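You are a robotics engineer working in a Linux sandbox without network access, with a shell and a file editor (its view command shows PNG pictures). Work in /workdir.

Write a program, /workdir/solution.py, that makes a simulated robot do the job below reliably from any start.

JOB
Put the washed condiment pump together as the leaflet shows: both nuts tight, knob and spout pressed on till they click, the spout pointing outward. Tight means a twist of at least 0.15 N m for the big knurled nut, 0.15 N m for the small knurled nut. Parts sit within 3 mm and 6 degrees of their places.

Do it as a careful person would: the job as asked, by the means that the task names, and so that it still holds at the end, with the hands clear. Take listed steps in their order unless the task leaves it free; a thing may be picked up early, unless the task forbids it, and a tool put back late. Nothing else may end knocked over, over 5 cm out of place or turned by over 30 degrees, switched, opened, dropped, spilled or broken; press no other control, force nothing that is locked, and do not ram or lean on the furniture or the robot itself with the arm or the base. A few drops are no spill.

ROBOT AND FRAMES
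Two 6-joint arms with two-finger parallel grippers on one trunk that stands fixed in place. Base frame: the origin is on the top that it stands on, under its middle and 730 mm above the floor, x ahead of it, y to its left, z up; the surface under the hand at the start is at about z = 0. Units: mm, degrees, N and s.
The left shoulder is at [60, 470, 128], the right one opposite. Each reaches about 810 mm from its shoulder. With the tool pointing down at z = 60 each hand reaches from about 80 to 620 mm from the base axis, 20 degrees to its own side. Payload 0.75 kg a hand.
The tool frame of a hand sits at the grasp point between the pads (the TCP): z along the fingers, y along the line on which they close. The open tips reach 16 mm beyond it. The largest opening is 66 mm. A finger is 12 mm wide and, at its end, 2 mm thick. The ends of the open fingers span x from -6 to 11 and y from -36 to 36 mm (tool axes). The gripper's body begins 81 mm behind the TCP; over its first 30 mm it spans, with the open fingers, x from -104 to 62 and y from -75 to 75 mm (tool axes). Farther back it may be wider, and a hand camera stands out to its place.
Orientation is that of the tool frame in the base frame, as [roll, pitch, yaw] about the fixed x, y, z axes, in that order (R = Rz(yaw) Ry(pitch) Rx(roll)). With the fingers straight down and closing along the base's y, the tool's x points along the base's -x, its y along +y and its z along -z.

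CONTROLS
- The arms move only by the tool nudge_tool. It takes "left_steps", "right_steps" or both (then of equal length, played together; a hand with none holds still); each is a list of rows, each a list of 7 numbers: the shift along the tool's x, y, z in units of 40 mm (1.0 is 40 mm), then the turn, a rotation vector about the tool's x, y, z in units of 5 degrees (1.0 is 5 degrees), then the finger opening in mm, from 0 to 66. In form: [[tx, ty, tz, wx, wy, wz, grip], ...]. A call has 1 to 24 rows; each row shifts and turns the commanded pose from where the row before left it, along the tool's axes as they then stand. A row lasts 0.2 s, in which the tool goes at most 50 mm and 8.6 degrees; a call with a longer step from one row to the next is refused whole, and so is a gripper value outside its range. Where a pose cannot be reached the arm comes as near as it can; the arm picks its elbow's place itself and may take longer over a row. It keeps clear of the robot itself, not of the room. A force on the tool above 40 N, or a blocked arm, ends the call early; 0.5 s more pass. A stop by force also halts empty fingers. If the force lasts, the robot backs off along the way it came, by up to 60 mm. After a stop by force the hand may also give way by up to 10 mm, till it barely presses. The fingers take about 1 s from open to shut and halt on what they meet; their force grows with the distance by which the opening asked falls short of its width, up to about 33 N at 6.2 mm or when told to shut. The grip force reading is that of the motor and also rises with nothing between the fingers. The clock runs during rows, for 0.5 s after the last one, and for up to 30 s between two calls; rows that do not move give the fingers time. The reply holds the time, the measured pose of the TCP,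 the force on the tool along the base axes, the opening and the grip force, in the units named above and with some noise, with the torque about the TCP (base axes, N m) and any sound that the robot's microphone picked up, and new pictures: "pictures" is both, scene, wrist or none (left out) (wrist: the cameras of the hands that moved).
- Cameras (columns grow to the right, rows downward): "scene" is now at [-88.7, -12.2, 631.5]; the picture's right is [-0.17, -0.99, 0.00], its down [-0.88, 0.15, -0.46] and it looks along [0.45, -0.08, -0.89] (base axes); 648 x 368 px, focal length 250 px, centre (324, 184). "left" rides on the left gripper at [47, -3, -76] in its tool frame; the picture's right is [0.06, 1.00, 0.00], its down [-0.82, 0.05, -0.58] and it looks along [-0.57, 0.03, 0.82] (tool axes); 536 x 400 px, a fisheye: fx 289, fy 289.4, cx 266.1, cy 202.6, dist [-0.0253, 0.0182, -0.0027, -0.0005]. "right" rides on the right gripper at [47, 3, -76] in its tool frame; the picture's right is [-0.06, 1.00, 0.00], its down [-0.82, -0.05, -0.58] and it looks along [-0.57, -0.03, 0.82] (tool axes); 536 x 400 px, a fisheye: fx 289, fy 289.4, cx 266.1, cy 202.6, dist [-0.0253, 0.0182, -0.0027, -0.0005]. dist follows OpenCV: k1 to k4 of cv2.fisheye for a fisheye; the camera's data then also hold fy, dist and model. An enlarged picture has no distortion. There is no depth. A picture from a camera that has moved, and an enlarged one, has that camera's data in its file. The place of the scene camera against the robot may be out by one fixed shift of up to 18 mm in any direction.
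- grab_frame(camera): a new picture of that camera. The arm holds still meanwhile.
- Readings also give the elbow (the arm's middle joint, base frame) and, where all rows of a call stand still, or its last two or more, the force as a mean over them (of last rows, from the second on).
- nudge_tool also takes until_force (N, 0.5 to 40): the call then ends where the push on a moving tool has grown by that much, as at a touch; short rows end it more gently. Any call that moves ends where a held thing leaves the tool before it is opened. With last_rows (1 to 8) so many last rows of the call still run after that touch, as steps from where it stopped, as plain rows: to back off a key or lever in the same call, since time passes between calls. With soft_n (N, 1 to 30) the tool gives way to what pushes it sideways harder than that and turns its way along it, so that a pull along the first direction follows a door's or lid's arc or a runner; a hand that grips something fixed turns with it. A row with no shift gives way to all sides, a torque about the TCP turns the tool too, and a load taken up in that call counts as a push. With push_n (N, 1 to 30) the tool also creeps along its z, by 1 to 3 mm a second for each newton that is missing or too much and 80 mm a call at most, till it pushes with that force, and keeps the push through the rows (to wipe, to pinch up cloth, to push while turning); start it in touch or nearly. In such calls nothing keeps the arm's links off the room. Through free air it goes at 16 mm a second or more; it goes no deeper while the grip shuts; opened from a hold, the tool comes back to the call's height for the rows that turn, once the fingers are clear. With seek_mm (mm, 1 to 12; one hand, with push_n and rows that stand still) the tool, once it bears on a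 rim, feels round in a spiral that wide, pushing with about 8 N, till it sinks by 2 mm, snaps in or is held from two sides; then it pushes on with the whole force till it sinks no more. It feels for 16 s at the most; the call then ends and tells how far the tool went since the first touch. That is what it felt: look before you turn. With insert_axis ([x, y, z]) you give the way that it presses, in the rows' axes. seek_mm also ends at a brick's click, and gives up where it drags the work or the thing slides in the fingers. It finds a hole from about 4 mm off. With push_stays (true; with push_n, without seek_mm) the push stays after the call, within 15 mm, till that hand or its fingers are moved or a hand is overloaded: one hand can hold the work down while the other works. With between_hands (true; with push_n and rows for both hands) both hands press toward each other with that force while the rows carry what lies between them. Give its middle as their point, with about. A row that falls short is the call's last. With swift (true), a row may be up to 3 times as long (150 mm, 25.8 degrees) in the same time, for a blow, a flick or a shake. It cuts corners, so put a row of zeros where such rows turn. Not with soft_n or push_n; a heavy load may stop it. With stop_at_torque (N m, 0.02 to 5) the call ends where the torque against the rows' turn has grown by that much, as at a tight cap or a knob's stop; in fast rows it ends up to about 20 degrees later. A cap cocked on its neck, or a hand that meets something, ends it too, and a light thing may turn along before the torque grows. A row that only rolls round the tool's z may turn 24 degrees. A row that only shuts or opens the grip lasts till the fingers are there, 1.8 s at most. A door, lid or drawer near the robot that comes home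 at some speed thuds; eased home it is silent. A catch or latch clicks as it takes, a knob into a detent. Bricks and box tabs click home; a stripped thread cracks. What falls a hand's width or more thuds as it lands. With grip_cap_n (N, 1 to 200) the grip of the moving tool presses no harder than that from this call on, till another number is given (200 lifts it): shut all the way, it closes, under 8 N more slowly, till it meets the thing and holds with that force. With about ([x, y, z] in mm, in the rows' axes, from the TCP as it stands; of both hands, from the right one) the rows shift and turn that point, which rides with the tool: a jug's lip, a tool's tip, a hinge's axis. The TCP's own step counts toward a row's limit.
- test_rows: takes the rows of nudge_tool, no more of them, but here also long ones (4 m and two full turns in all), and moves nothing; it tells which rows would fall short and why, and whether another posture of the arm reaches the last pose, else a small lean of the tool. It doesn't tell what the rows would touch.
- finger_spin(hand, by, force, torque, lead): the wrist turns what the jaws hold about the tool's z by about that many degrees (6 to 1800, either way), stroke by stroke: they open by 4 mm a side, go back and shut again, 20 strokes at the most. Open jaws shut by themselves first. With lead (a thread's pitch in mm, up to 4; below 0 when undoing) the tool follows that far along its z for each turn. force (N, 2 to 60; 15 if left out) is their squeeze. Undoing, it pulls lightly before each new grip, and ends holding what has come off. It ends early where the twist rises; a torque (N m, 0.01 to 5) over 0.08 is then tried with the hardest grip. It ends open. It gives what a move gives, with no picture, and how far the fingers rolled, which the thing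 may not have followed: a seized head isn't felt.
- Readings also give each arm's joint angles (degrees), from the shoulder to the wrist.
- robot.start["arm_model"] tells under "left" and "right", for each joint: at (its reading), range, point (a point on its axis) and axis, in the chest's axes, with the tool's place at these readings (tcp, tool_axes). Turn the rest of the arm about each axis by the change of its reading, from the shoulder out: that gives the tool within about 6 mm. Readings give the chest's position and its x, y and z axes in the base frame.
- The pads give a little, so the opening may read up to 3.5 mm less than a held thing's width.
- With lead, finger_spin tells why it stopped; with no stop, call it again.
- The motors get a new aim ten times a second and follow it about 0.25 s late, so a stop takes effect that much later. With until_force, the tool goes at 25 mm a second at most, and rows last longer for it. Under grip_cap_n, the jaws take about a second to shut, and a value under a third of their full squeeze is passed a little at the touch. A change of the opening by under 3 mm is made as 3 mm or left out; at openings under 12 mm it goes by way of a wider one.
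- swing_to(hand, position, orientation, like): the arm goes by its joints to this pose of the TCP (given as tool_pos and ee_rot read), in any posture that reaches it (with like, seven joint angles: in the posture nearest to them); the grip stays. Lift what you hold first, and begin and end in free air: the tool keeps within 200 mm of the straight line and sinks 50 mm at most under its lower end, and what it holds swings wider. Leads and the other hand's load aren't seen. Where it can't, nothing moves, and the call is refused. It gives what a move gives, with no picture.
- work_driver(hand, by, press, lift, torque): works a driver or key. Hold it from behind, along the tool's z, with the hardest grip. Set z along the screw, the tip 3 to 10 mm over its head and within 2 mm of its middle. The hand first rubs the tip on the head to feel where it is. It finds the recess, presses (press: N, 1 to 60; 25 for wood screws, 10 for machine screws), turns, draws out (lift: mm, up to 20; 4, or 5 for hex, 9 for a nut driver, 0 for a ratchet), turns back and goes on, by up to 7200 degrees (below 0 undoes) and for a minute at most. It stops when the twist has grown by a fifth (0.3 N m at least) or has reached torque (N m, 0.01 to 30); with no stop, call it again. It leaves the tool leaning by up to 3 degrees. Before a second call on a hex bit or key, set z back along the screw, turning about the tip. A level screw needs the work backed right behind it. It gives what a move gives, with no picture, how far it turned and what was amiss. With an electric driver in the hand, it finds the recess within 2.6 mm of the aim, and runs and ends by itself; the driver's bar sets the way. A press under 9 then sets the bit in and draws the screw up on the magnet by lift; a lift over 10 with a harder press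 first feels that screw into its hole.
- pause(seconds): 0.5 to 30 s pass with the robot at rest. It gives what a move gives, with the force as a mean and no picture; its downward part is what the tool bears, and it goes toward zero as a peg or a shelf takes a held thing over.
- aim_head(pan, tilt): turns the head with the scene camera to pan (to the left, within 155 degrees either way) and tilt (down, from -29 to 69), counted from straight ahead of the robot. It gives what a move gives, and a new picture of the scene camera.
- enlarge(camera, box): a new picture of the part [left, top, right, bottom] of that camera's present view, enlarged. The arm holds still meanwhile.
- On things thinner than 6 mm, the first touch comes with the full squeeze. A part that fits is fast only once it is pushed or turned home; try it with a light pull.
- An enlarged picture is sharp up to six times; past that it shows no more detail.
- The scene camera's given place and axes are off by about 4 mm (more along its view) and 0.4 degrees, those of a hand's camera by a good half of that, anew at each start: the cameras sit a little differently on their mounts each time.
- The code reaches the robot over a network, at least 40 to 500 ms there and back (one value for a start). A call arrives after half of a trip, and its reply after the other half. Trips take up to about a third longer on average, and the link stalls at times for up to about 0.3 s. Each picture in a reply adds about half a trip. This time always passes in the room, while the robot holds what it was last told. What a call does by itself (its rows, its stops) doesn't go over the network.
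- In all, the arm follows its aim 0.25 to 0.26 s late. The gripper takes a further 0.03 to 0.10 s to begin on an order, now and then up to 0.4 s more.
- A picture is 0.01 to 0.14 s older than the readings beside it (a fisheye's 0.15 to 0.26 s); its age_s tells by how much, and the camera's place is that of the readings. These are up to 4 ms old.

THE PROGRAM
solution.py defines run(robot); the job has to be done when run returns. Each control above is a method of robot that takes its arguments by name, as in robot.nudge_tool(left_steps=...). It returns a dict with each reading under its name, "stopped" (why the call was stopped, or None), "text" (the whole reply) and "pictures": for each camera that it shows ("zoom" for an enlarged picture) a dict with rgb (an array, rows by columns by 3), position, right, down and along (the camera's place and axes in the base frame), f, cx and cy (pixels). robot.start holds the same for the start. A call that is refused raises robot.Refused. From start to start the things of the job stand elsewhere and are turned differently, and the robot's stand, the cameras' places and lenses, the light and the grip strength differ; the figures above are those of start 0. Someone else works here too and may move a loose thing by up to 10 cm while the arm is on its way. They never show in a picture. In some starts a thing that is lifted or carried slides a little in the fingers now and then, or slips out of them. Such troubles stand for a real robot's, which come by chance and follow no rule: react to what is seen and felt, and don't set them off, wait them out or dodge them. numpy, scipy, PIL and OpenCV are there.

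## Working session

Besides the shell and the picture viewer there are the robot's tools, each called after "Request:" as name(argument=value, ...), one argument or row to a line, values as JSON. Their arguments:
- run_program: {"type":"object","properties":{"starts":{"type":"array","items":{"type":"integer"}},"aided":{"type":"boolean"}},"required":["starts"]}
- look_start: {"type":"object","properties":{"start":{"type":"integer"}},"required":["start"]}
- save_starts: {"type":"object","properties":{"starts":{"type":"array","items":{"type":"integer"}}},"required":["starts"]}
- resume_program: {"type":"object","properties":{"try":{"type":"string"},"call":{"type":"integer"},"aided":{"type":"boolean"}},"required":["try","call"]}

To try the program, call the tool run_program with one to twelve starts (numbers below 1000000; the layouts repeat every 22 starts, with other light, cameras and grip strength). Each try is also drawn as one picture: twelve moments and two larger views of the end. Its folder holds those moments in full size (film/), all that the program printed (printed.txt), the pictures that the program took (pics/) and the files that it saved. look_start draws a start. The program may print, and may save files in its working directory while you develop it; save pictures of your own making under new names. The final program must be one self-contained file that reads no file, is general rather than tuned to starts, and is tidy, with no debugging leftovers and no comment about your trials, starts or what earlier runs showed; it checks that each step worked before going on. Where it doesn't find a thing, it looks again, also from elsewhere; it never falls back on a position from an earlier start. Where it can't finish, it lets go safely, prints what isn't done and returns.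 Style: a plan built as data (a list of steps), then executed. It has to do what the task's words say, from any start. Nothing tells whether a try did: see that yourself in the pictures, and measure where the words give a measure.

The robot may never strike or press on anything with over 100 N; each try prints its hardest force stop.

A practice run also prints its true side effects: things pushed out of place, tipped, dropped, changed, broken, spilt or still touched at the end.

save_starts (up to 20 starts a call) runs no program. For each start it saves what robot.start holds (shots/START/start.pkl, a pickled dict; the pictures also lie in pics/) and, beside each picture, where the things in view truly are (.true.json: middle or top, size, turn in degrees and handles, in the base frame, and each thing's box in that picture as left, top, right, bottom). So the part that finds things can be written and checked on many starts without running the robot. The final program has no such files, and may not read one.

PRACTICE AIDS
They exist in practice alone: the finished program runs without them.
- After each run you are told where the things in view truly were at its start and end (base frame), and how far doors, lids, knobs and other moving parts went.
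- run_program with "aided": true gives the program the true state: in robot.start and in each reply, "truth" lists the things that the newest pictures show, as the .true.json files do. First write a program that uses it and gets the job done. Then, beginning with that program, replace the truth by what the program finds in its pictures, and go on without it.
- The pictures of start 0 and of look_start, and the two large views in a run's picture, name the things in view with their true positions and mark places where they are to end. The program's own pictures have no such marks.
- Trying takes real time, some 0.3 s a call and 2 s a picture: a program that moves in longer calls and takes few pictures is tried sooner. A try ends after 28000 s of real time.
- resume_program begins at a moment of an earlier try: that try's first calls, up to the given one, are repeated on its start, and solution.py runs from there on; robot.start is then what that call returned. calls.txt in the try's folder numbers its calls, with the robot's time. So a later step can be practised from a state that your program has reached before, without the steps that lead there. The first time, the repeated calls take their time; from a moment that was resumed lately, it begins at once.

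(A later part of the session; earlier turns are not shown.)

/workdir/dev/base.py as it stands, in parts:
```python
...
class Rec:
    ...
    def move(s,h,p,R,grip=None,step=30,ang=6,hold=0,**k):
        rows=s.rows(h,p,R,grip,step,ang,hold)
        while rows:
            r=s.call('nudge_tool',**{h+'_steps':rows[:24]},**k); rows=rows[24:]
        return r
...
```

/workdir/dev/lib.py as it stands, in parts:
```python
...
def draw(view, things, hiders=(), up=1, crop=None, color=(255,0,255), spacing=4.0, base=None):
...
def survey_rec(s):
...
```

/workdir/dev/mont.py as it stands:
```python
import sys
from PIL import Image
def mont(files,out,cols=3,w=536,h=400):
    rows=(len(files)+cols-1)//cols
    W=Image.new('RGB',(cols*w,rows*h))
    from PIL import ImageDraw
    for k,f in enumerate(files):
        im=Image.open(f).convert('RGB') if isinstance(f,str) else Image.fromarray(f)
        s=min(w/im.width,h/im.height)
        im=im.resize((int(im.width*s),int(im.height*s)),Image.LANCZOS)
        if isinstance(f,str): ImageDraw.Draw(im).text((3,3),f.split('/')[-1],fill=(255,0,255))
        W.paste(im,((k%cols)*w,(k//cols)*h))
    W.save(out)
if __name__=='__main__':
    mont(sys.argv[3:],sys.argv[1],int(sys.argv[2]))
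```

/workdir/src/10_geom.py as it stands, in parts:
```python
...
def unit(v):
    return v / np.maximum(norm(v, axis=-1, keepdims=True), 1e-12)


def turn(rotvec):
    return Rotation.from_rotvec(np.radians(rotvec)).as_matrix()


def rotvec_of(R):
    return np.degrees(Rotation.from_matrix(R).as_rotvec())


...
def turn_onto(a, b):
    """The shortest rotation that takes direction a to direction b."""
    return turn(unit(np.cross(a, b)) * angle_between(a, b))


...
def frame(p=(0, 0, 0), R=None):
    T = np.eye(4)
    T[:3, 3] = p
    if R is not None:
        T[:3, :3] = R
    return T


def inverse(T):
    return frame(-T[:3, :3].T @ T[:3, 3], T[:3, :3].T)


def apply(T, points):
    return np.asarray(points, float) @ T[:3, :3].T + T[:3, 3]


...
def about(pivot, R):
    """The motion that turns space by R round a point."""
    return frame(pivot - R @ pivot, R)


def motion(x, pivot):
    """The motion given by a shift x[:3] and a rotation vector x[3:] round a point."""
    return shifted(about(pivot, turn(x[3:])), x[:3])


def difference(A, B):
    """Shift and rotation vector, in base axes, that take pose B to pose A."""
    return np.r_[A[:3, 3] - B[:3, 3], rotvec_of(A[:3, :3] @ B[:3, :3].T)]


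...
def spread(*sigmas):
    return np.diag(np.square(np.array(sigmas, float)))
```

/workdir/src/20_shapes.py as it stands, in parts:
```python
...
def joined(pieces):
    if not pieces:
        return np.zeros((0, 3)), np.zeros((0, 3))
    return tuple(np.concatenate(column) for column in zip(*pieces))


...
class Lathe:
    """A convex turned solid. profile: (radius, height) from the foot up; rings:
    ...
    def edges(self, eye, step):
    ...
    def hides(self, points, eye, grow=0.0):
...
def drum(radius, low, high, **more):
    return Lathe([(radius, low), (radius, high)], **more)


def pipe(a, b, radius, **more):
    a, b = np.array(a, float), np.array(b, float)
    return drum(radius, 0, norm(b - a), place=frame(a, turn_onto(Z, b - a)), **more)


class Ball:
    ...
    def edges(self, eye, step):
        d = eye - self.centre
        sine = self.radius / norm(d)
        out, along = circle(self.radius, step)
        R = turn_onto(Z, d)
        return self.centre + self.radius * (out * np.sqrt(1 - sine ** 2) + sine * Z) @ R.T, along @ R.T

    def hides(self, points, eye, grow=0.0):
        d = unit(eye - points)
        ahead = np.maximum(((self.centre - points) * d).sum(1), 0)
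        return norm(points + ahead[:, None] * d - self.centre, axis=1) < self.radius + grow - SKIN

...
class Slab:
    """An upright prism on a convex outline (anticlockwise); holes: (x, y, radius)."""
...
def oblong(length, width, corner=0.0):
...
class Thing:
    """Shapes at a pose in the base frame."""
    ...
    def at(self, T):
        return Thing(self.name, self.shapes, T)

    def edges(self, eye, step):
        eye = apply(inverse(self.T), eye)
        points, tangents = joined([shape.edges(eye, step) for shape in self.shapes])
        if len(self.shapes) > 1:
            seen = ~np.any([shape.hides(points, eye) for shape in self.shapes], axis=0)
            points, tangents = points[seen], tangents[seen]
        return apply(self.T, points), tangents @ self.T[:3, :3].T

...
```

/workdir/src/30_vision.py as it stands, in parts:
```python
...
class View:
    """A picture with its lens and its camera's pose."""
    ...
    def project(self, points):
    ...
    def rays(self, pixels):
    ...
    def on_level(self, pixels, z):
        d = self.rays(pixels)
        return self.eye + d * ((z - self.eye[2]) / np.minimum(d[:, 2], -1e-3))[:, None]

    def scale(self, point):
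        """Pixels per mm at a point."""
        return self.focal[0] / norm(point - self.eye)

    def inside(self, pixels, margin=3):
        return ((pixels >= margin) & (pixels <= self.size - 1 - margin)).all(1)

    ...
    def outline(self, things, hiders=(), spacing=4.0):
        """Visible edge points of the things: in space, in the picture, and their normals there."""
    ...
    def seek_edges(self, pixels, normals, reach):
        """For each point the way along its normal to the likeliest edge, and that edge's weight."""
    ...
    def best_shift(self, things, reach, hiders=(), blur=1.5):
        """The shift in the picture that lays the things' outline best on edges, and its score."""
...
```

View /workdir/pics/m.png

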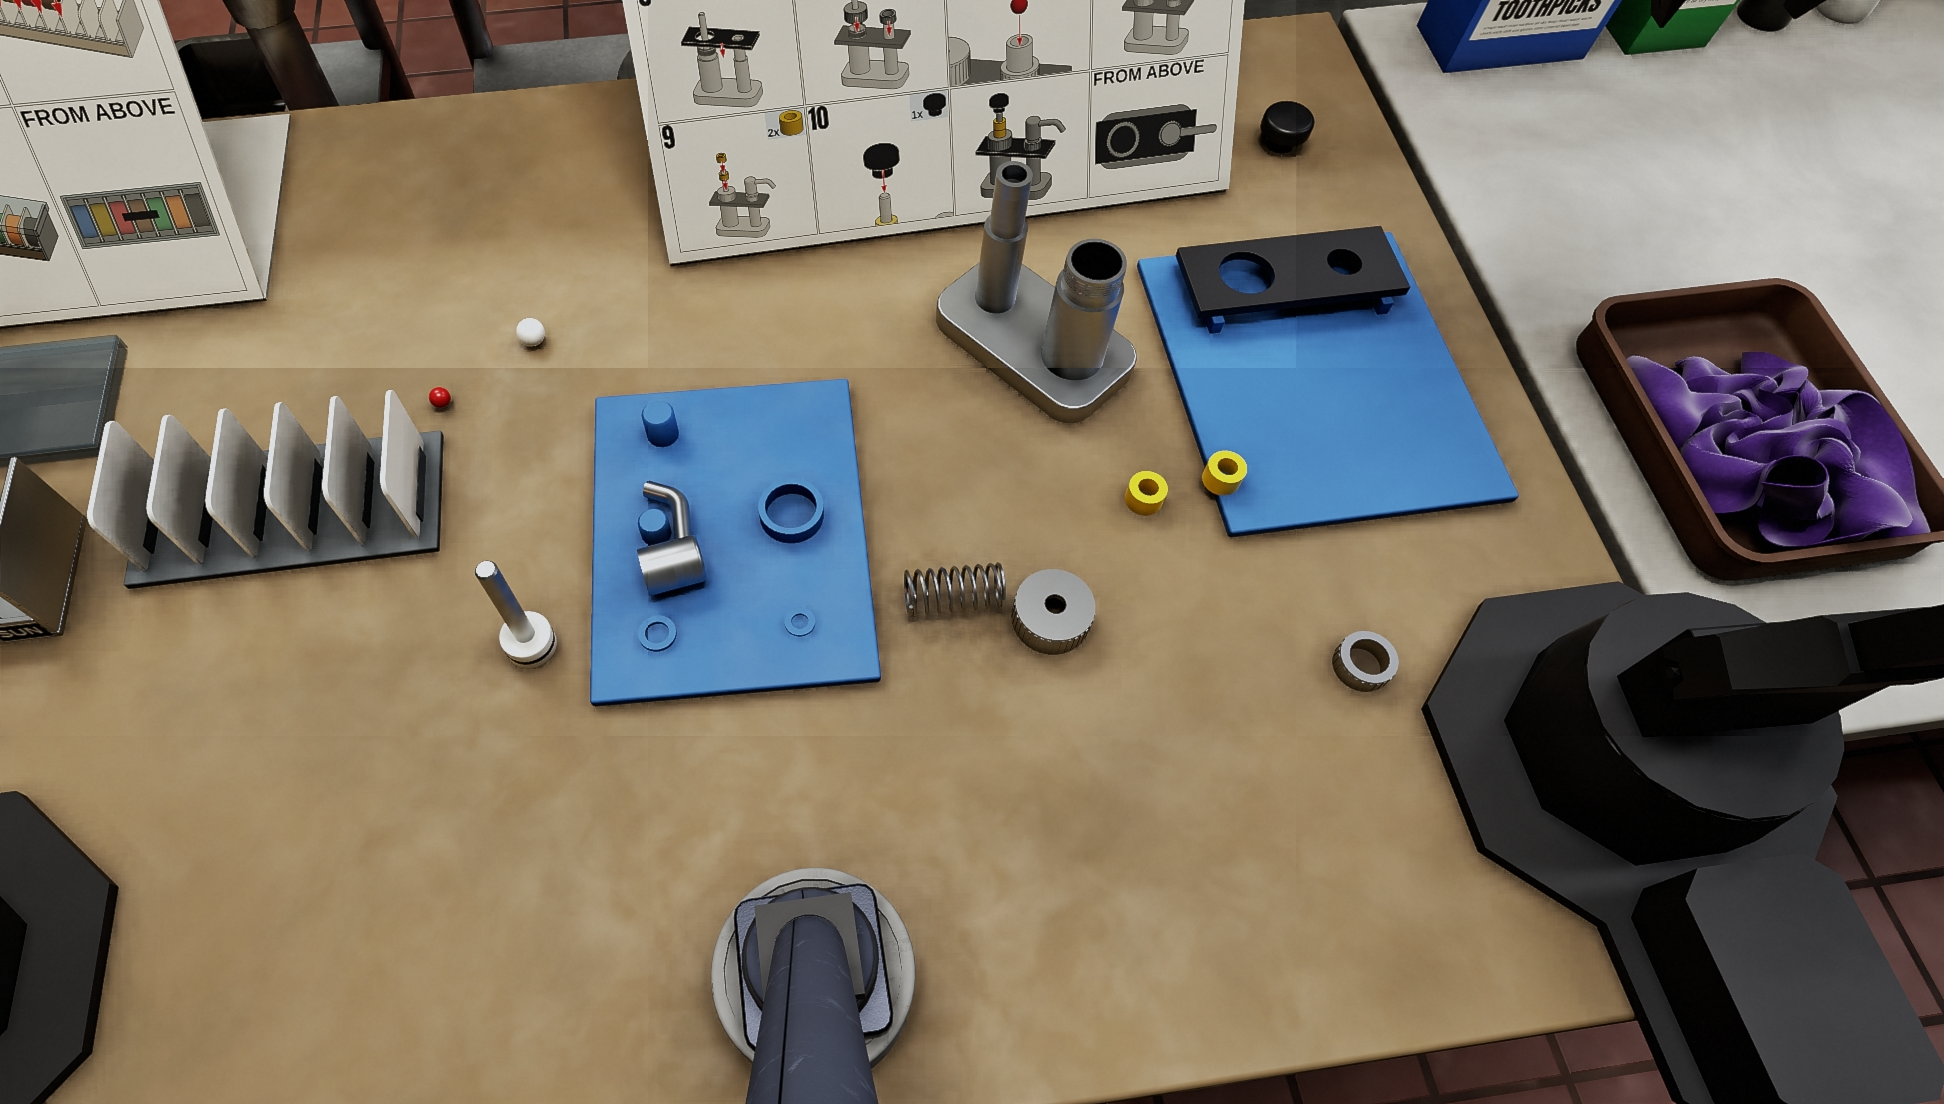

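```bash
cd /workdir/dev; cat >> lib.py <<'EOF'
def mosaic_of(scene,zooms):
    tiles=[]
    for z in zooms[:9]:
        k=z['f']/scene['f']; u=int(round(scene['cx']-z['cx']/k)); v=int(round(scene['cy']-z['cy']/k))
        ref=scene['rgb'][v:v+92,u:u+162].astype(np.float32); small=cv2.resize(z['rgb'],(162,92),interpolation=cv2.INTER_AREA).astype(np.float32)
        ok=(ref.max(2)<240)&(ref.min(2)>30)
        g=np.median(ref[ok]/np.maximum(small[ok],1),axis=0)
        tiles.append(np.clip(z['rgb']*g,0,255).astype(np.uint8))
    M=np.vstack([np.hstack(tiles[3*i:3*i+3]) for i in range(3)])
    return dict(zooms[0],rgb=M)
EOF
cat > models.py <<'EOF'
from lib import *
P0=dict(cr=12,ch=15,cb=6.3, Nr=23.5,Nh=21,Nb=6.2, nr=16.5,nh=14,nb=11.6, 
  bL=136,bW=76,bH=16,bC=18, bx=-35,br=21,bh=84,tr=18.5,th=104,tb=15.8, rx=35,rr=14,rh=84,ur=11,uh=128,ub=7.6,
  pL=148,pW=58,pH=8,px=-35,pb=19.5,qx=35,qb=11.8,
  gr=15,gh=14,gc=1.0,o0=5.5,o1=8.5,sr=5.5,sh=98,sc=1.0,
  kr=19,k0=12,kh=26,kf=3.5,ks=11,
  cR=14.5,cH=36,cB=11.6,cF=1.0,tz=27,tR=5,t1=48,t2x=65,t2z=14)
def knobhead(p):
    f=p['kf']; pr=[]
    for a in (0,30,60,90): pr.append((p['kr']-f+f*np.sin(np.radians(a)),p['k0']+f-f*np.cos(np.radians(a))))
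    for a in (90,60,30,0): pr.append((p['kr']-f+f*np.sin(np.radians(a)),p['kh']-f+f*np.cos(np.radians(a))))
    return Lathe(pr)
def build(name,p):
    if name=='inlet ball': return [Ball(9.5)]
    if name=='outlet ball': return [Ball(7.0)]
    if name=='portion collar': return [drum(p['cr'],0,p['ch'],rings=[(p['cb'],p['ch'],1),(p['cb'],0,-1)])]
    if name=='big knurled nut': return [drum(p['Nr'],0,p['Nh'],rings=[(p['Nb'],p['Nh'],1)])]
    if name=='small knurled nut': return [drum(p['nr'],0,p['nh'],rings=[(p['nb'],p['nh'],1)])]
    if name=='pump body':
        B=frame((p['bx'],0,0)); R=frame((p['rx'],0,0))
        return [Slab(oblong(p['bL'],p['bW'],p['bC']),0,p['bH']),
          drum(p['br'],p['bH'],p['bh'],place=B), drum(p['tr'],p['bh'],p['th'],rings=[(p['tb'],p['th'],1)],place=B),
          drum(p['rr'],p['bH'],p['rh'],place=R), drum(p['ur'],p['rh'],p['uh'],rings=[(p['ub'],p['uh'],1)],place=R)]
    if name=='cover plate': return [Slab(oblong(p['pL'],p['pW']),0,p['pH'],holes=[(p['px'],0,p['pb']),(p['qx'],0,p['qb'])])]
    if name=='plunger':
        return [drum(p['gr'],p['gc'],p['gh'],rings=[(p['gr'],p['o0'],0),(p['gr'],p['o1'],0)]),
          Lathe([(p['sr'],p['gh']),(p['sr'],p['sh']-p['sc']),(p['sr']-p['sc'],p['sh'])])]
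    if name=='plunger knob': return [knobhead(p),drum(p['ks'],0,p['k0'],rims=(True,False))]
    if name=='pump spout':
        return [drum(p['cR'],0,p['cH'],rings=[(p['cB'],0,-1)]),pipe((p['cR'],0,p['tz']),(p['t1'],0,p['tz']),p['tR'],rims=(False,False)),pipe((p['t1'],0,p['tz']),(p['t2x'],0,p['t2z']),p['tR'],rims=(False,True))]
def true_thing(o,p):
    sh=build(o['name'],p)
    if sh is None or o['tilt']!=0: return None
    c=np.array(o['centre']); z=o['foot_top_z'][0]
    return Thing(o['name'],sh,frame((c[0],c[1],z),turn(Z*o['yaw'])))
EOF
cat > t2.py <<'EOF'
from models import *
out={}
for s in range(20):
    scene,zooms,truth=survey_rec(s)
    V=View(mosaic_of(scene,zooms))
    th=[t for t in (true_thing(o,P0) for o in truth) if t is not None]
    simple=[t for t in th if t.name not in('pump body','plunger','plunger knob')]
    t0=time.time()
    sh,sc=V.best_shift(simple,60,blur=4)
    c=np.mean([t.T[:3,3] for t in simple],0)
    d=V.on_level(V.project(c)+sh,c[2])[0]-c
    F=fit(simple,[V],V.eye,spread(15,15,15,.5,.5,.5),start=np.r_[d,0,0,0],reaches=(14,10,8,6,4,3,2,1.5,1.5))
    V.T=inverse(F.move)@V.told
    print(s,sh,round(sc,2),round(F.share,2),F.count,difference(V.T,V.told),round(time.time()-t0,2))
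    out[s]=V.T
    if s in (12,):
        ims=[draw(V,[t],up=3 if t.name!='pump body' else 2,crop=12) for t in th]
        mont(ims,'/workdir/pics/m.png',4,480,480)
pickle.dump(out,open('camT.pkl','wb'))
EOF
python3 t2.py
```

```text
0 [16. 16.] 0.68 0.88 544 [17.51  3.12 -9.5  -0.06 -0.24  0.12] 0.45
1 [-12.  -8.] 0.77 0.74 501 [-9.66 -5.94 -4.14  0.08 -0.29 -0.17] 0.31
2 [-20. -12.] 0.77 0.83 626 [-9.86 -7.51 -0.18 -0.25  0.05 -0.13] 0.3
3 [0. 4.] 0.8 0.85 519 [ 4.49 -6.65 -6.14  0.06 -0.14  0.2 ] 0.29
4 [0. 8.] 0.78 0.84 530 [10.32 -4.05 -6.33  0.28 -0.19 -0.36] 0.27
5 [ 12. -20.] 0.87 0.86 496 [-13.54  -1.05  -9.41   0.55  -0.35   0.36] 0.28
6 [ 12. -16.] 0.81 0.83 550 [-10.75  13.7   -3.49   0.11  -0.13  -0.34] 0.29
7 [-12.  -4.] 0.84 0.89 619 [ 1.33 -9.91 -0.94  0.17  0.25  0.06] 0.31
8 [-16.  -4.] 0.87 0.88 597 [ -3.15 -12.71  -4.6   -0.02  -0.01   0.18] 0.3
9 [ 4. -4.] 0.87 0.85 455 [-6.4   7.81  4.18 -0.03 -0.04 -0.23] 0.27
10 [0. 0.] 0.8 0.86 453 [ 0.31 -6.16 -1.15  0.14  0.01  0.6 ] 0.28
11 [-16. -20.] 0.82 0.87 581 [-7.39 -8.3  -7.17  0.01  0.19 -0.49] 0.29
12 [  4. -16.] 0.87 0.87 647 [-8.24  1.14 -6.71  0.08 -0.05  0.02] 0.29
13 [-4.  4.] 0.85 0.86 472 [ 4.   -6.87  0.42 -0.07  0.2   0.29] 0.27
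14 [12.  8.] 0.83 0.86 600 [ 5.52  7.29 -0.01 -0.3  -0.04  0.26] 0.31
15 [8. 4.] 0.79 0.85 640 [ 7.88 -0.49 -4.52  0.18  0.04  0.13] 0.32
16 [0. 0.] 0.7 0.85 431 [13.04 -3.59 -8.46  0.04  0.36 -0.18] 0.29
17 [16. 12.] 0.85 0.85 539 [ 4.28  6.5   1.11  0.06 -0.45  0.45] 0.33
18 [28.  0.] 0.65 0.87 584 [ 12.4    9.35 -14.47   0.04   0.07   0.18] 0.31
19 [-4.  4.] 0.71 0.79 549 [ 7.05 -6.34 -7.05  0.04 -0.11 -0.24] 0.33
```

View /workdir/pics/m.png

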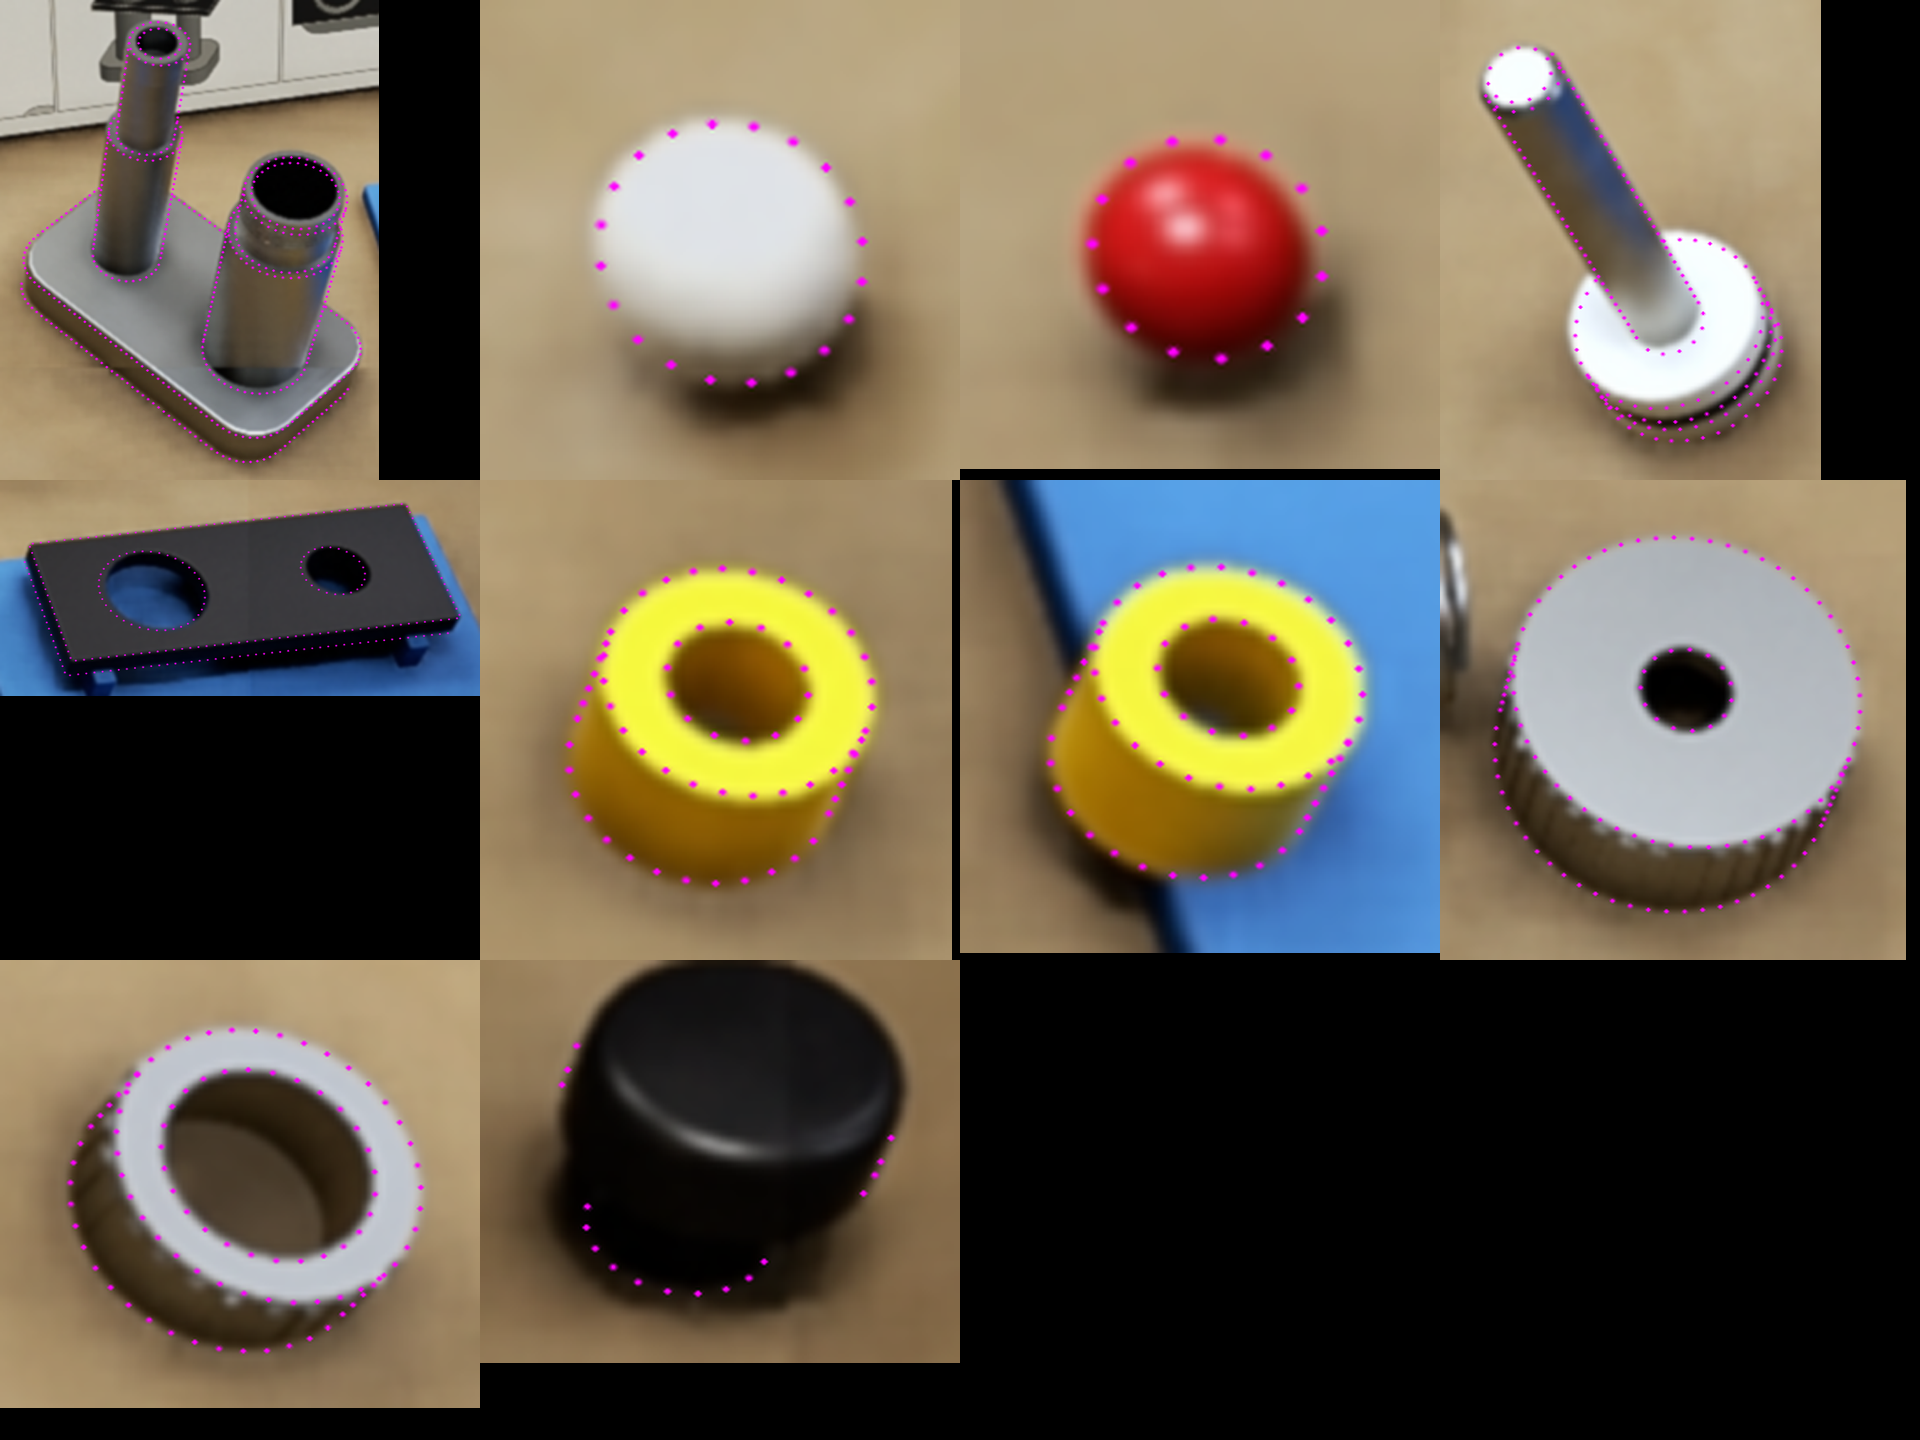

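```bash
cd /workdir/dev; python3 - <<'EOF'
import re
f='/workdir/src/20_shapes.py'; s=open(f).read()
old=s[s.index("        points, tangents = joined([shape.edges(eye, step) for shape in self.shapes])"):s.index("        return apply(self.T, points), tangents @ self.T[:3, :3].T")]
new='''        pieces = [shape.edges(eye, step) for shape in self.shapes]
        points, tangents = joined(pieces)
        if len(pieces) > 1:
            owner = np.repeat(np.arange(len(pieces)), [len(piece[0]) for piece in pieces])
            hidden = np.any([shape.hides(points, eye) & (owner != i) for i, shape in enumerate(self.shapes)], axis=0)
            points, tangents = points[~hidden], tangents[~hidden]
'''
open(f,'w').write(s.replace(old,new))
EOF
cat >> models.py <<'EOF'
from scipy.spatial import cKDTree
def fit_dims(builder,keys,p,items,rounds=5,reaches=(6,4,3,2,1.5,1.5,1.5),verbose=True):
    """items: list of dict(views,T,doubt,hiders). Schur-reduced GN on the dims."""
    p=dict(p)
    for it in range(rounds):
        reach=reaches[min(it,len(reaches)-1)]
        H=np.eye(len(keys))*0.05; g=np.zeros(len(keys)); shares=[]
        sh=builder(p); alt=[builder(dict(p,**{k:p[k]+0.2})) for k in keys]
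        for I in items:
            t=Thing('x',sh,I['T'])
            F=fit([t],I['views'],I['T'][:3,3],I['doubt'],hiders=I.get('hiders',()),reaches=(reach+1,reach))
            t=t.at(F.move@t.T); I['T']=t.T; shares.append(F.share); I['share']=F.share
            JJ=[];GG=[];WW=[]
            for V in I['views']:
                P,px,n=V.outline([t],I.get('hiders',()))
                if len(P)<5: continue
                gap,w=V.seek_edges(px,n,reach)
                sl=np.stack([((V.project(P+0.01*e)-px)*n).sum(1)*100 for e in (X,Y,Z)],1)
                Jp=np.c_[sl,np.radians(np.cross(P-t.T[:3,3],sl))]
                cols=[]
                for a in alt:
                    P2,px2,n2=V.outline([Thing('x',a,t.T)],(),1.0)
                    d,i=cKDTree(np.c_[P2]).query(P)
                    c=((px2[i]-px)*n2[i]).sum(1)*np.sign((n2[i]*n).sum(1))/0.2
                    cols.append(np.where((np.abs((n2[i]*n).sum(1))>0.95)&(np.abs(c)<3*V.scale(P[0])),c,0))
                JJ.append(np.c_[Jp,np.array(cols).T]);GG.append(gap);WW.append(w/(1+(gap/(0.3*reach))**2)**1.5)
            if not JJ: continue
            J=np.vstack(JJ);gap=np.concatenate(GG);w=np.concatenate(WW)
            A=J.T@(J*w[:,None]);b=J.T@(w*gap); A[:6,:6]+=np.linalg.inv(I['doubt'])*0.5
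            K=A[6:,:6]@np.linalg.inv(A[:6,:6])
            H+=A[6:,6:]-K@A[:6,6:]; g+=b[6:]-K@b[:6]
        d=np.linalg.solve(H,g)
        for k,v in zip(keys,d): p[k]+=float(np.clip(v,-3,3))
    if verbose: print({k:round(p[k],2) for k in keys},'share',np.round(np.mean(shares),2),len(shares))
    return p
def views_of(s):
    scene,zooms,truth=survey_rec(s); T=pickle.load(open('/workdir/dev/camT.pkl','rb'))[s]
    return View(mosaic_of(scene,zooms),T),[View(z,T) for z in zooms[9:]],truth
EOF
cat > t3.py <<'EOF'
from models import *
D={s:views_of(s) for s in range(20)}
p=dict(P0,th=106,bh=86,rh=86,bH=16,bx=-34,rx=36,px=-34,qx=36)
for name,keys in (('portion collar','cr cb ch'),('big knurled nut','Nr Nb Nh'),('small knurled nut','nr nb nh'),('cover plate','pL pW pH px pb qx qb'),('plunger','gr gh o0 o1 sr sh'),('plunger knob','kr k0 kf ks'),('pump body','bL bW bH bC bx br bh tr th tb rx rr rh ur uh ub')):
    items=[]
    for s,(M,Zs,truth) in D.items():
        for o in truth:
            if o['name']==name and o['tilt']==0:
                t=true_thing(o,p)
                vs=[z for z in Zs[2:] if z.inside(z.project(np.array(o['centre'])),60)[0]] or [M]
                items.append(dict(views=vs[:1],T=t.T,doubt=spread(1,1,.1,.01,.01,1)))
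    p=fit_dims(lambda q:build(name,q),keys.split(),p,items,rounds=7)
pickle.dump(p,open('p.pkl','wb'))
ims=[]
for s in (2,5,12,18):
    M,Zs,truth=D[s]
    for it in items:
        if it['views'][0] in Zs: ims.append(draw(it['views'][0],[Thing('x',build('pump body',p),it['T'])],up=2,crop=10,spacing=6))
mont(ims[:3],'/workdir/pics/m.png',3,640,700)
EOF
time python3 t3.py
```

```text
{'cr': 12.07, 'cb': 6.26, 'ch': 14.74} share 0.92 33
{'Nr': 23.53, 'Nb': 6.29, 'Nh': 20.78} share 0.91 17
{'nr': 16.52, 'nb': 11.37, 'nh': 13.84} share 0.95 20
{'pL': 148.03, 'pW': 57.86, 'pH': 7.33, 'px': -33.02, 'pb': 18.88, 'qx': 37.17, 'qb': 11.73} share 0.96 20
{'gr': 14.94, 'gh': 16.31, 'o0': 5.97, 'o1': 9.62, 'sr': 5.88, 'sh': 97.21} share 0.88 17
{'kr': 18.73, 'k0': 12.26, 'kf': 2.68, 'ks': 10.7} share 0.88 19
{'bL': 134.21, 'bW': 74.41, 'bH': 18.32, 'bC': 18.21, 'bx': -32.94, 'br': 20.89, 'bh': 85.45, 'tr': 17.96, 'th': 107.46, 'tb': 15.22, 'rx': 37.04, 'rr': 13.88, 'rh': 85.41, 'ur': 10.94, 'uh': 128.37, 'ub': 7.58} share 0.88 20
real	0m26.547s
user	0m25.721s
sys	0m0.866s
```

View /workdir/pics/m.png

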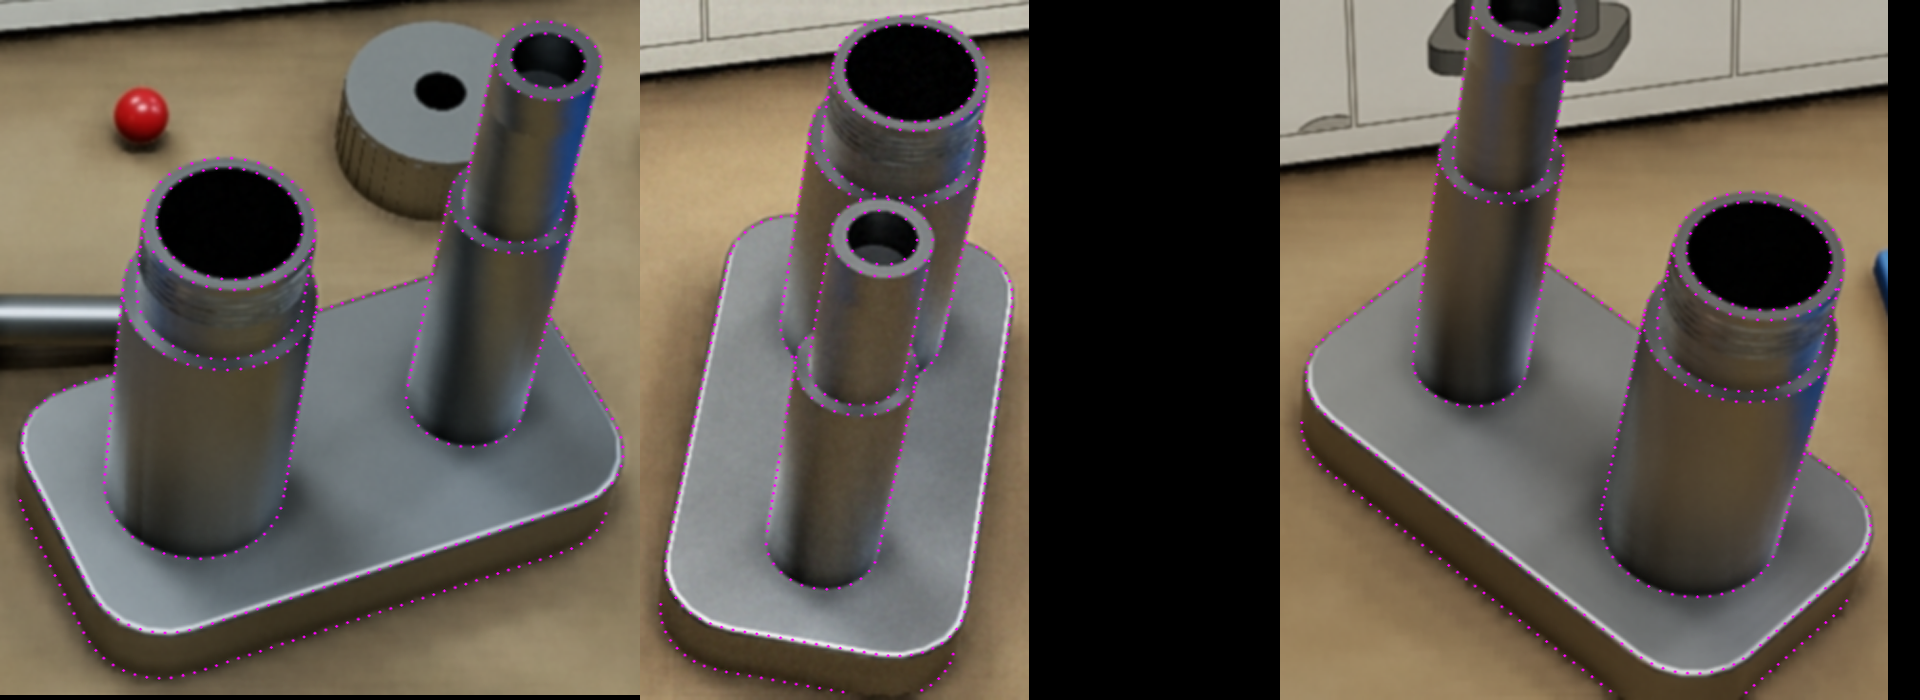

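```bash
cd /workdir/dev; cat >> models.py <<'EOF'
P1=dict(P0,cr=12,cb=6.3,ch=15,Nr=23.5,Nb=6.3,Nh=21,nr=16.5,nb=11.4,nh=14,pL=148,pW=58,pH=8,px=-33,pb=18.9,qx=37,qb=11.8,
 gr=14.9,gh=16.3,o0=6,o1=9.6,sr=5.9,sh=97.5,kr=18.8,k0=12.2,kf=2.7,ks=10.8,bL=134.4,bW=74.5,bH=17.8,bC=18,bx=-33,br=20.9,bh=85,tr=18,th=107,tb=15.3,rx=37,rr=13.9,rh=85,ur=11,uh=128,ub=7.6)
def world_of(s):
    M,Zs,truth=views_of(s); W=[]
    for o in truth:
        t=true_thing(o,P1)
        if t is None: continue
        F=fit([t],[M],t.T[:3,3],spread(1,1,.05,.01,.01,1),reaches=(3,2,1.5)); W.append(t.at(F.move@t.T))
    return W
def localise(V,W,rolls=(-6,-3,0,3,6),reach=50):
    T0=V.T.copy(); best=None
    for r in rolls:
        V.T=T0@frame(R=turn(Z*r))
        sh,sc=V.best_shift(W,reach,blur=3)
        if best is None or sc>best[0]:
            a,b=V.rays([V.centre,V.centre+sh]); best=(sc,about(V.eye,turn_onto(b,a))@V.T)
    V.T=T0; move=T0@inverse(best[1])
    x=np.r_[apply(move,V.eye)-V.eye,rotvec_of(move[:3,:3])]
    F=fit(W,[V],V.eye,spread(20,20,20,6,6,6),start=x,reaches=(12,10,8,6,4,3,2,1.5,1.5,1.5))
    V.T=inverse(F.move)@T0
    return F,best[0]
def toolT(r,h): return frame(r[h+'_tool_pos'],Rotation.from_euler('xyz',r[h+'_ee_rot'],degrees=True).as_matrix())
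EOF
cat > t4.py <<'EOF'
from models import *
W=world_of(0)
L=pickle.load(open('/workdir/runs/005_start0/rec.pkl','rb'))
last=None; ims=[]
for n,k,r in L:
    if 'right_tool_pos' in r: last=r
    pic=r.get('pictures',{}).get('right')
    if pic is None: continue
    V=View(pic); F,sc=localise(V,W)
    Tr=toolT(last,'right'); mount=inverse(Tr)@V.told
    Tt=V.T@inverse(mount)
    d=difference(Tt,Tr); R=Tr[:3,:3]
    print(np.round(last['right_joint angles']),round(F.share,2),F.count,d,'tool:',R.T@d[:3],R.T@d[3:])
    ims.append(draw(V,W))
print(mount)
mont(ims[:6],'/workdir/pics/m.png',3)
EOF
time python3 t4.py
```

```text
[ 20. -25.   0.  98.  -0. 108.  20.] 0.71 553 [-3.65  6.98  6.67  3.09  0.21 -1.79] tool: [ 3.71  6.94 -6.67] [-3.11  0.22  1.76]
[ 49. -13.   0. 100.  -0.  93.  49.] 0.76 652 [-7.21  5.48  6.15  2.84  1.64 -2.64] tool: [ 7.2   5.47 -6.17] [-2.84  1.64  2.65]
[48.  1.  0. 94.  0. 85. 48.] 0.69 683 [-6.    4.26  6.8   3.02  1.57 -3.01] tool: [ 5.99  4.32 -6.77] [-3.02  1.54  3.03]
[48.  1.  0. 95.  0. 85.  3.] 0.72 714 [-7.31  3.48  6.25  2.85  1.56 -3.15] tool: [ 2.72  7.65 -6.22] [-3.13 -0.92  3.13]
[ 49.   0.   0.  95.  -0.  85. -42.] 0.74 617 [-7.34  1.48  6.75  2.92  1.77 -3.28] tool: [-1.49  7.34 -6.75] [-1.76 -2.93  3.27]
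[48.  0.  0. 95.  0. 84. 94.] 0.75 694 [-3.72  4.59  6.85  2.87  1.76 -3.02] tool: [ 5.89  0.63 -6.84] [-0.76  3.25  3.05]
[ 48.   0.   0.  95.   0.  85. 138.] 0.71 690 [-2.62  2.99  6.06  2.91  1.78 -3.02] tool: [ 3.   -2.61 -6.06] [1.78 2.9  3.03]
[48.  1.  0. 95. -0. 85. 48.] 0.7 685 [-6.36  4.33  6.63  2.98  1.6  -3.02] tool: [ 6.37  4.3  -6.65] [-2.98  1.61  3.01]
[ 38.  15.   0.  80.  19. 108.  40.] 0.66 777 [-2.24  5.    8.56  2.35  1.11 -3.11] tool: [ 6.24  5.01 -6.27] [-3.6   1.11  1.51]
[ 63. -10.   0. 111. -29.  66.  72.] 0.83 574 [-9.12  1.54  1.27  3.17  2.21 -2.88] tool: [ 7.26  1.54 -5.66] [-1.31  2.21  4.08]
[ 35. -11.   0. 113.  28.  63.  25.] 0.59 653 [-1.06  1.93 12.36  3.03  1.82 -3.62] tool: [ 1.13  7.85 -9.73] [-3.07 -0.24  4.02]
[ 57.  17.   0.  78. -17. 110.  55.] 0.71 708 [-6.57  3.65  0.18  2.57  1.26 -2.55] tool: [ 6.57  3.06 -2.  ] [-2.57  2.37  1.56]
[66. 21.  0. 67.  0. 92. 66.] 0.4 568 [-5.39  3.26  7.04  2.18  2.5  -2.77] tool: [ 5.4   3.3  -7.02] [-2.19  2.49  2.78]
[68. 32.  0. 59.  0. 89. 68.] 0.35 572 [-3.66  3.26  7.17  2.1   2.73 -3.05] tool: [ 3.64  3.27 -7.17] [-2.1   2.72  3.06]
[ 32. -24.   0. 129.   0.  75.  32.] 0.59 772 [-5.62  7.39  6.03  3.04  0.77 -3.6 ] tool: [ 5.62  7.38 -6.04] [-3.04  0.77  3.61]
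[ 19.   3.   0. 102.   0.  76.  19.] 0.77 591 [-3.13  3.63  5.46  3.43 -0.13 -3.56] tool: [ 3.14  3.65 -5.45] [-3.45 -0.15  3.54]
[48.  1.  0. 95.  0. 85. 48.] 0.69 688 [-5.96  4.48  6.34  2.93  1.6  -3.04] tool: [ 5.99  4.45 -6.33] [-2.94  1.62  3.03]
[[ -0.06  -0.82  -0.57  46.47]
 [  1.    -0.05  -0.03   3.96]
 [ -0.    -0.57   0.82 -74.65]
 [  0.     0.     0.     1.  ]]
real	0m7.325s
user	0m7.335s
sys	0m0.144s
```

```bash
cd /workdir/dev; cat > t5.py <<'EOF'
from models import *
from scipy.optimize import least_squares
W=world_of(0)
L=pickle.load(open('/workdir/runs/005_start0/rec.pkl','rb'))
m=L[0][2]['arm_model']['right']; idx=[0,1,3,4,5,6]
at=np.array(m['at'])[idx]; pts=np.array(m['point'])[idx]+[0,0,128]; ax=unit(np.array(m['axis'])[idx])
T0=frame(np.array(m['tcp'])+[0,0,128],Rotation.from_matrix(np.array(m['tool_axes']).T).as_matrix())
def FK(q):
    T=np.eye(4); fr=[]
    for j in range(6):
        T=T@about(pts[j],turn(ax[j]*(q[j]-at[j]))); fr.append(T)
    return T@T0,fr
data=[];last=None
for n,k,r in L:
    if 'right_tool_pos' in r: last=r
    pic=r.get('pictures',{}).get('right')
    if pic is None: continue
    V=View(pic); F,sc=localise(V,W)
    Tr=toolT(last,'right'); mount=inverse(Tr)@V.told
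    q=np.array(last['right_joint angles'])[idx]
    print(difference(FK(q)[0],Tr),mount[:3,3])
    data.append((q,Tr,V.T@inverse(mount)))
def torque(q):
    T,fr=FK(q); P=[apply(fr[j],pts[j]) for j in range(6)]; A=[fr[j][:3,:3]@ax[j] for j in range(6)]
    masses=[(1,0.8,(P[1]+P[2])/2),(2,0.6,(P[2]+P[3])/2),(3,0.4,(P[3]+P[4])/2),(5,0.9,apply(T,(0,0,-110)))]
    return np.array([sum(mm*9.81*A[j]@np.cross(c-P[j],-Z)/1000 for k,mm,c in masses if k>=j) for j in range(6)])
def model(x,q,Tr,use):
    d=x[:6]+(x[18:24]*torque(q) if 'sag' in use else 0)
    T=FK(q+d)[0]@inverse(FK(q)[0])@Tr
    if 'base' in use: T=motion(x[6:12],pts[1])@T
    if 'tool' in use: T=T@motion(x[12:18],np.zeros(3))
    return T
for use in (['tool'],['sag','tool'],['base','tool'],['base','tool','sag']):
    f=lambda x: np.r_[np.concatenate([difference(model(x,q,Tr,use),Tt)*[1,1,1,4,4,4] for q,Tr,Tt in data]),x*0.02]
    r=least_squares(f,np.zeros(24)); res=r.fun[:-24].reshape(-1,6)/[1,1,1,4,4,4]
    print(use,res.std(0)); print(r.x.reshape(4,6))
print(res)
EOF
time python3 t5.py
```

```text
[-0.17  0.02 -0.27 -0.   -0.01  0.01] [ 46.65   4.11 -74.52]
[ 0.22 -0.04 -0.23  0.03 -0.02 -0.06] [ 46.37   3.77 -74.79]
[ 0.34 -0.16  0.1   0.01 -0.02 -0.08] [ 46.59   3.8  -74.68]
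[ 0.15 -0.3  -0.35 -0.07  0.03 -0.06] [ 45.99   3.53 -74.75]
[ 0.04 -0.15  0.17  0.03 -0.08  0.07] [ 46.15   2.54 -74.44]
[ 0.58  0.01 -0.28 -0.02 -0.   -0.06] [ 47.54   4.06 -74.58]
[-0.03  0.5  -0.21  0.06  0.04  0.04] [ 48.04   3.45 -74.91]
[-0.25  0.3   0.46  0.05 -0.05 -0.04] [ 46.51   4.06 -74.71]
[-0.17 -0.19 -0.39 -0.13  0.1   0.03] [ 45.99   3.83 -75.04]
[ 0.18 -0.21  0.37 -0.03 -0.05 -0.04] [ 47.12   3.8  -74.78]
[-0.12  0.41 -0.04 -0.   -0.01  0.04] [ 46.6    3.39 -74.23]
[-0.15  0.35  0.04 -0.01 -0.04  0.02] [ 46.8    4.27 -75.32]
[-0.02  0.23  0.37  0.05 -0.09 -0.05] [ 46.33   4.09 -74.6 ]
[-0.05  0.2  -0.58 -0.02  0.01 -0.05] [ 46.76   4.01 -74.57]
[-0.37 -0.   -0.29 -0.01  0.06 -0.05] [ 46.78   4.02 -74.48]
[ 0.31 -0.04  0.09  0.02 -0.12 -0.08] [ 46.77   3.84 -74.56]
[-0.14  0.3  -0.08  0.03  0.03  0.04] [ 46.47   3.96 -74.65]
['tool'] [0.61 0.76 1.08 0.1  0.1  0.08]
[[-0.92 -0.83  0.69  3.23 -0.84 -4.76]
 [-0.    0.   -0.   -0.   -0.   -0.  ]
 [ 1.24  1.84 -4.46 -0.01 -0.11  6.61]
 [ 0.    0.    0.    0.    0.    0.  ]]
['sag', 'tool'] [0.71 0.72 0.68 0.13 0.12 0.09]
[[-0.91 -1.17  2.8   3.23 -0.9  -1.98]
 [-0.   -0.    0.   -0.    0.   -0.  ]
 [ 1.2   1.78 -4.66 -0.01 -0.08  3.84]
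 [-0.    0.05 -0.49 -0.02  0.23 -0.83]]
['base', 'tool'] [0.39 0.26 0.32 0.09 0.1  0.09]
[[-0.59 -0.06  0.01  3.17 -0.96  0.51]
 [-4.82 -2.34  2.49  0.09  0.03 -0.59]
 [ 0.87  2.41 -2.85  0.05 -0.07  1.09]
 [ 0.    0.    0.    0.    0.    0.  ]]
['base', 'tool', 'sag'] [0.39 0.26 0.33 0.09 0.09 0.09]
[[-0.6   0.04  0.16  3.21 -0.94  1.31]
 [-5.02 -2.55  2.31  0.04  0.02 -0.61]
 [ 0.9   2.39 -3.02  0.04 -0.07  0.26]
 [-0.   -0.01 -0.05 -0.16  0.08 -0.49]]
[[-0.89 -0.43 -0.74  0.1  -0.14 -0.05]
 [ 0.16  0.11  0.15  0.02  0.08  0.01]
 [ 0.29  0.41 -0.2  -0.12  0.08 -0.07]
 [ 0.09 -0.06  0.24  0.1   0.06  0.03]
 [-0.14  0.   -0.41  0.08 -0.09  0.18]
 [-0.07 -0.11 -0.35 -0.   -0.04 -0.07]
 [ 0.03  0.02  0.26 -0.05 -0.   -0.07]
 [ 0.53  0.38 -0.21 -0.09  0.06 -0.08]
 [ 0.38 -0.07  0.08 -0.02  0.05 -0.08]
 [ 0.48 -0.11  0.11 -0.11  0.13  0.06]
 [ 0.1  -0.13 -0.05  0.   -0.03 -0.09]
 [ 0.09  0.04  0.2   0.01  0.03 -0.01]
 [-0.07  0.22 -0.06  0.1  -0.05  0.08]
 [-1.   -0.06 -0.03  0.1  -0.2   0.2 ]
 [-0.06 -0.64  0.04  0.1   0.   -0.02]
 [-0.08  0.21  0.83 -0.17  0.15 -0.05]
 [ 0.16  0.22  0.12 -0.06  0.06 -0.06]]
real	0m11.557s
user	0m11.619s
sys	0m0.125s
```

```bash
cd /workdir/dev; cat > t6.py <<'EOF'
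from models import *
ims=[]
for name,ss in (('pump spout',(0,6,11,13,2,4,5,7,8,9,14,19)),('spring',(4,14,15))):
  for s in ss:
    M,Zs,truth=views_of(s)
    o=[o for o in truth if o['name']==name][0]; c=np.array(o['centre'])
    V=min(Zs[2:],key=lambda z:norm(z.project(c)[0]-z.size/2)); u,v=V.project(c)[0].astype(int)
    ims.append(np.clip(V.image[max(0,v-110):v+110,max(0,u-120):u+120],0,255).astype(np.uint8))
mont(ims,'/workdir/pics/m.png',5,360,330)
EOF
python3 t6.py
```

```text
(no output)
```

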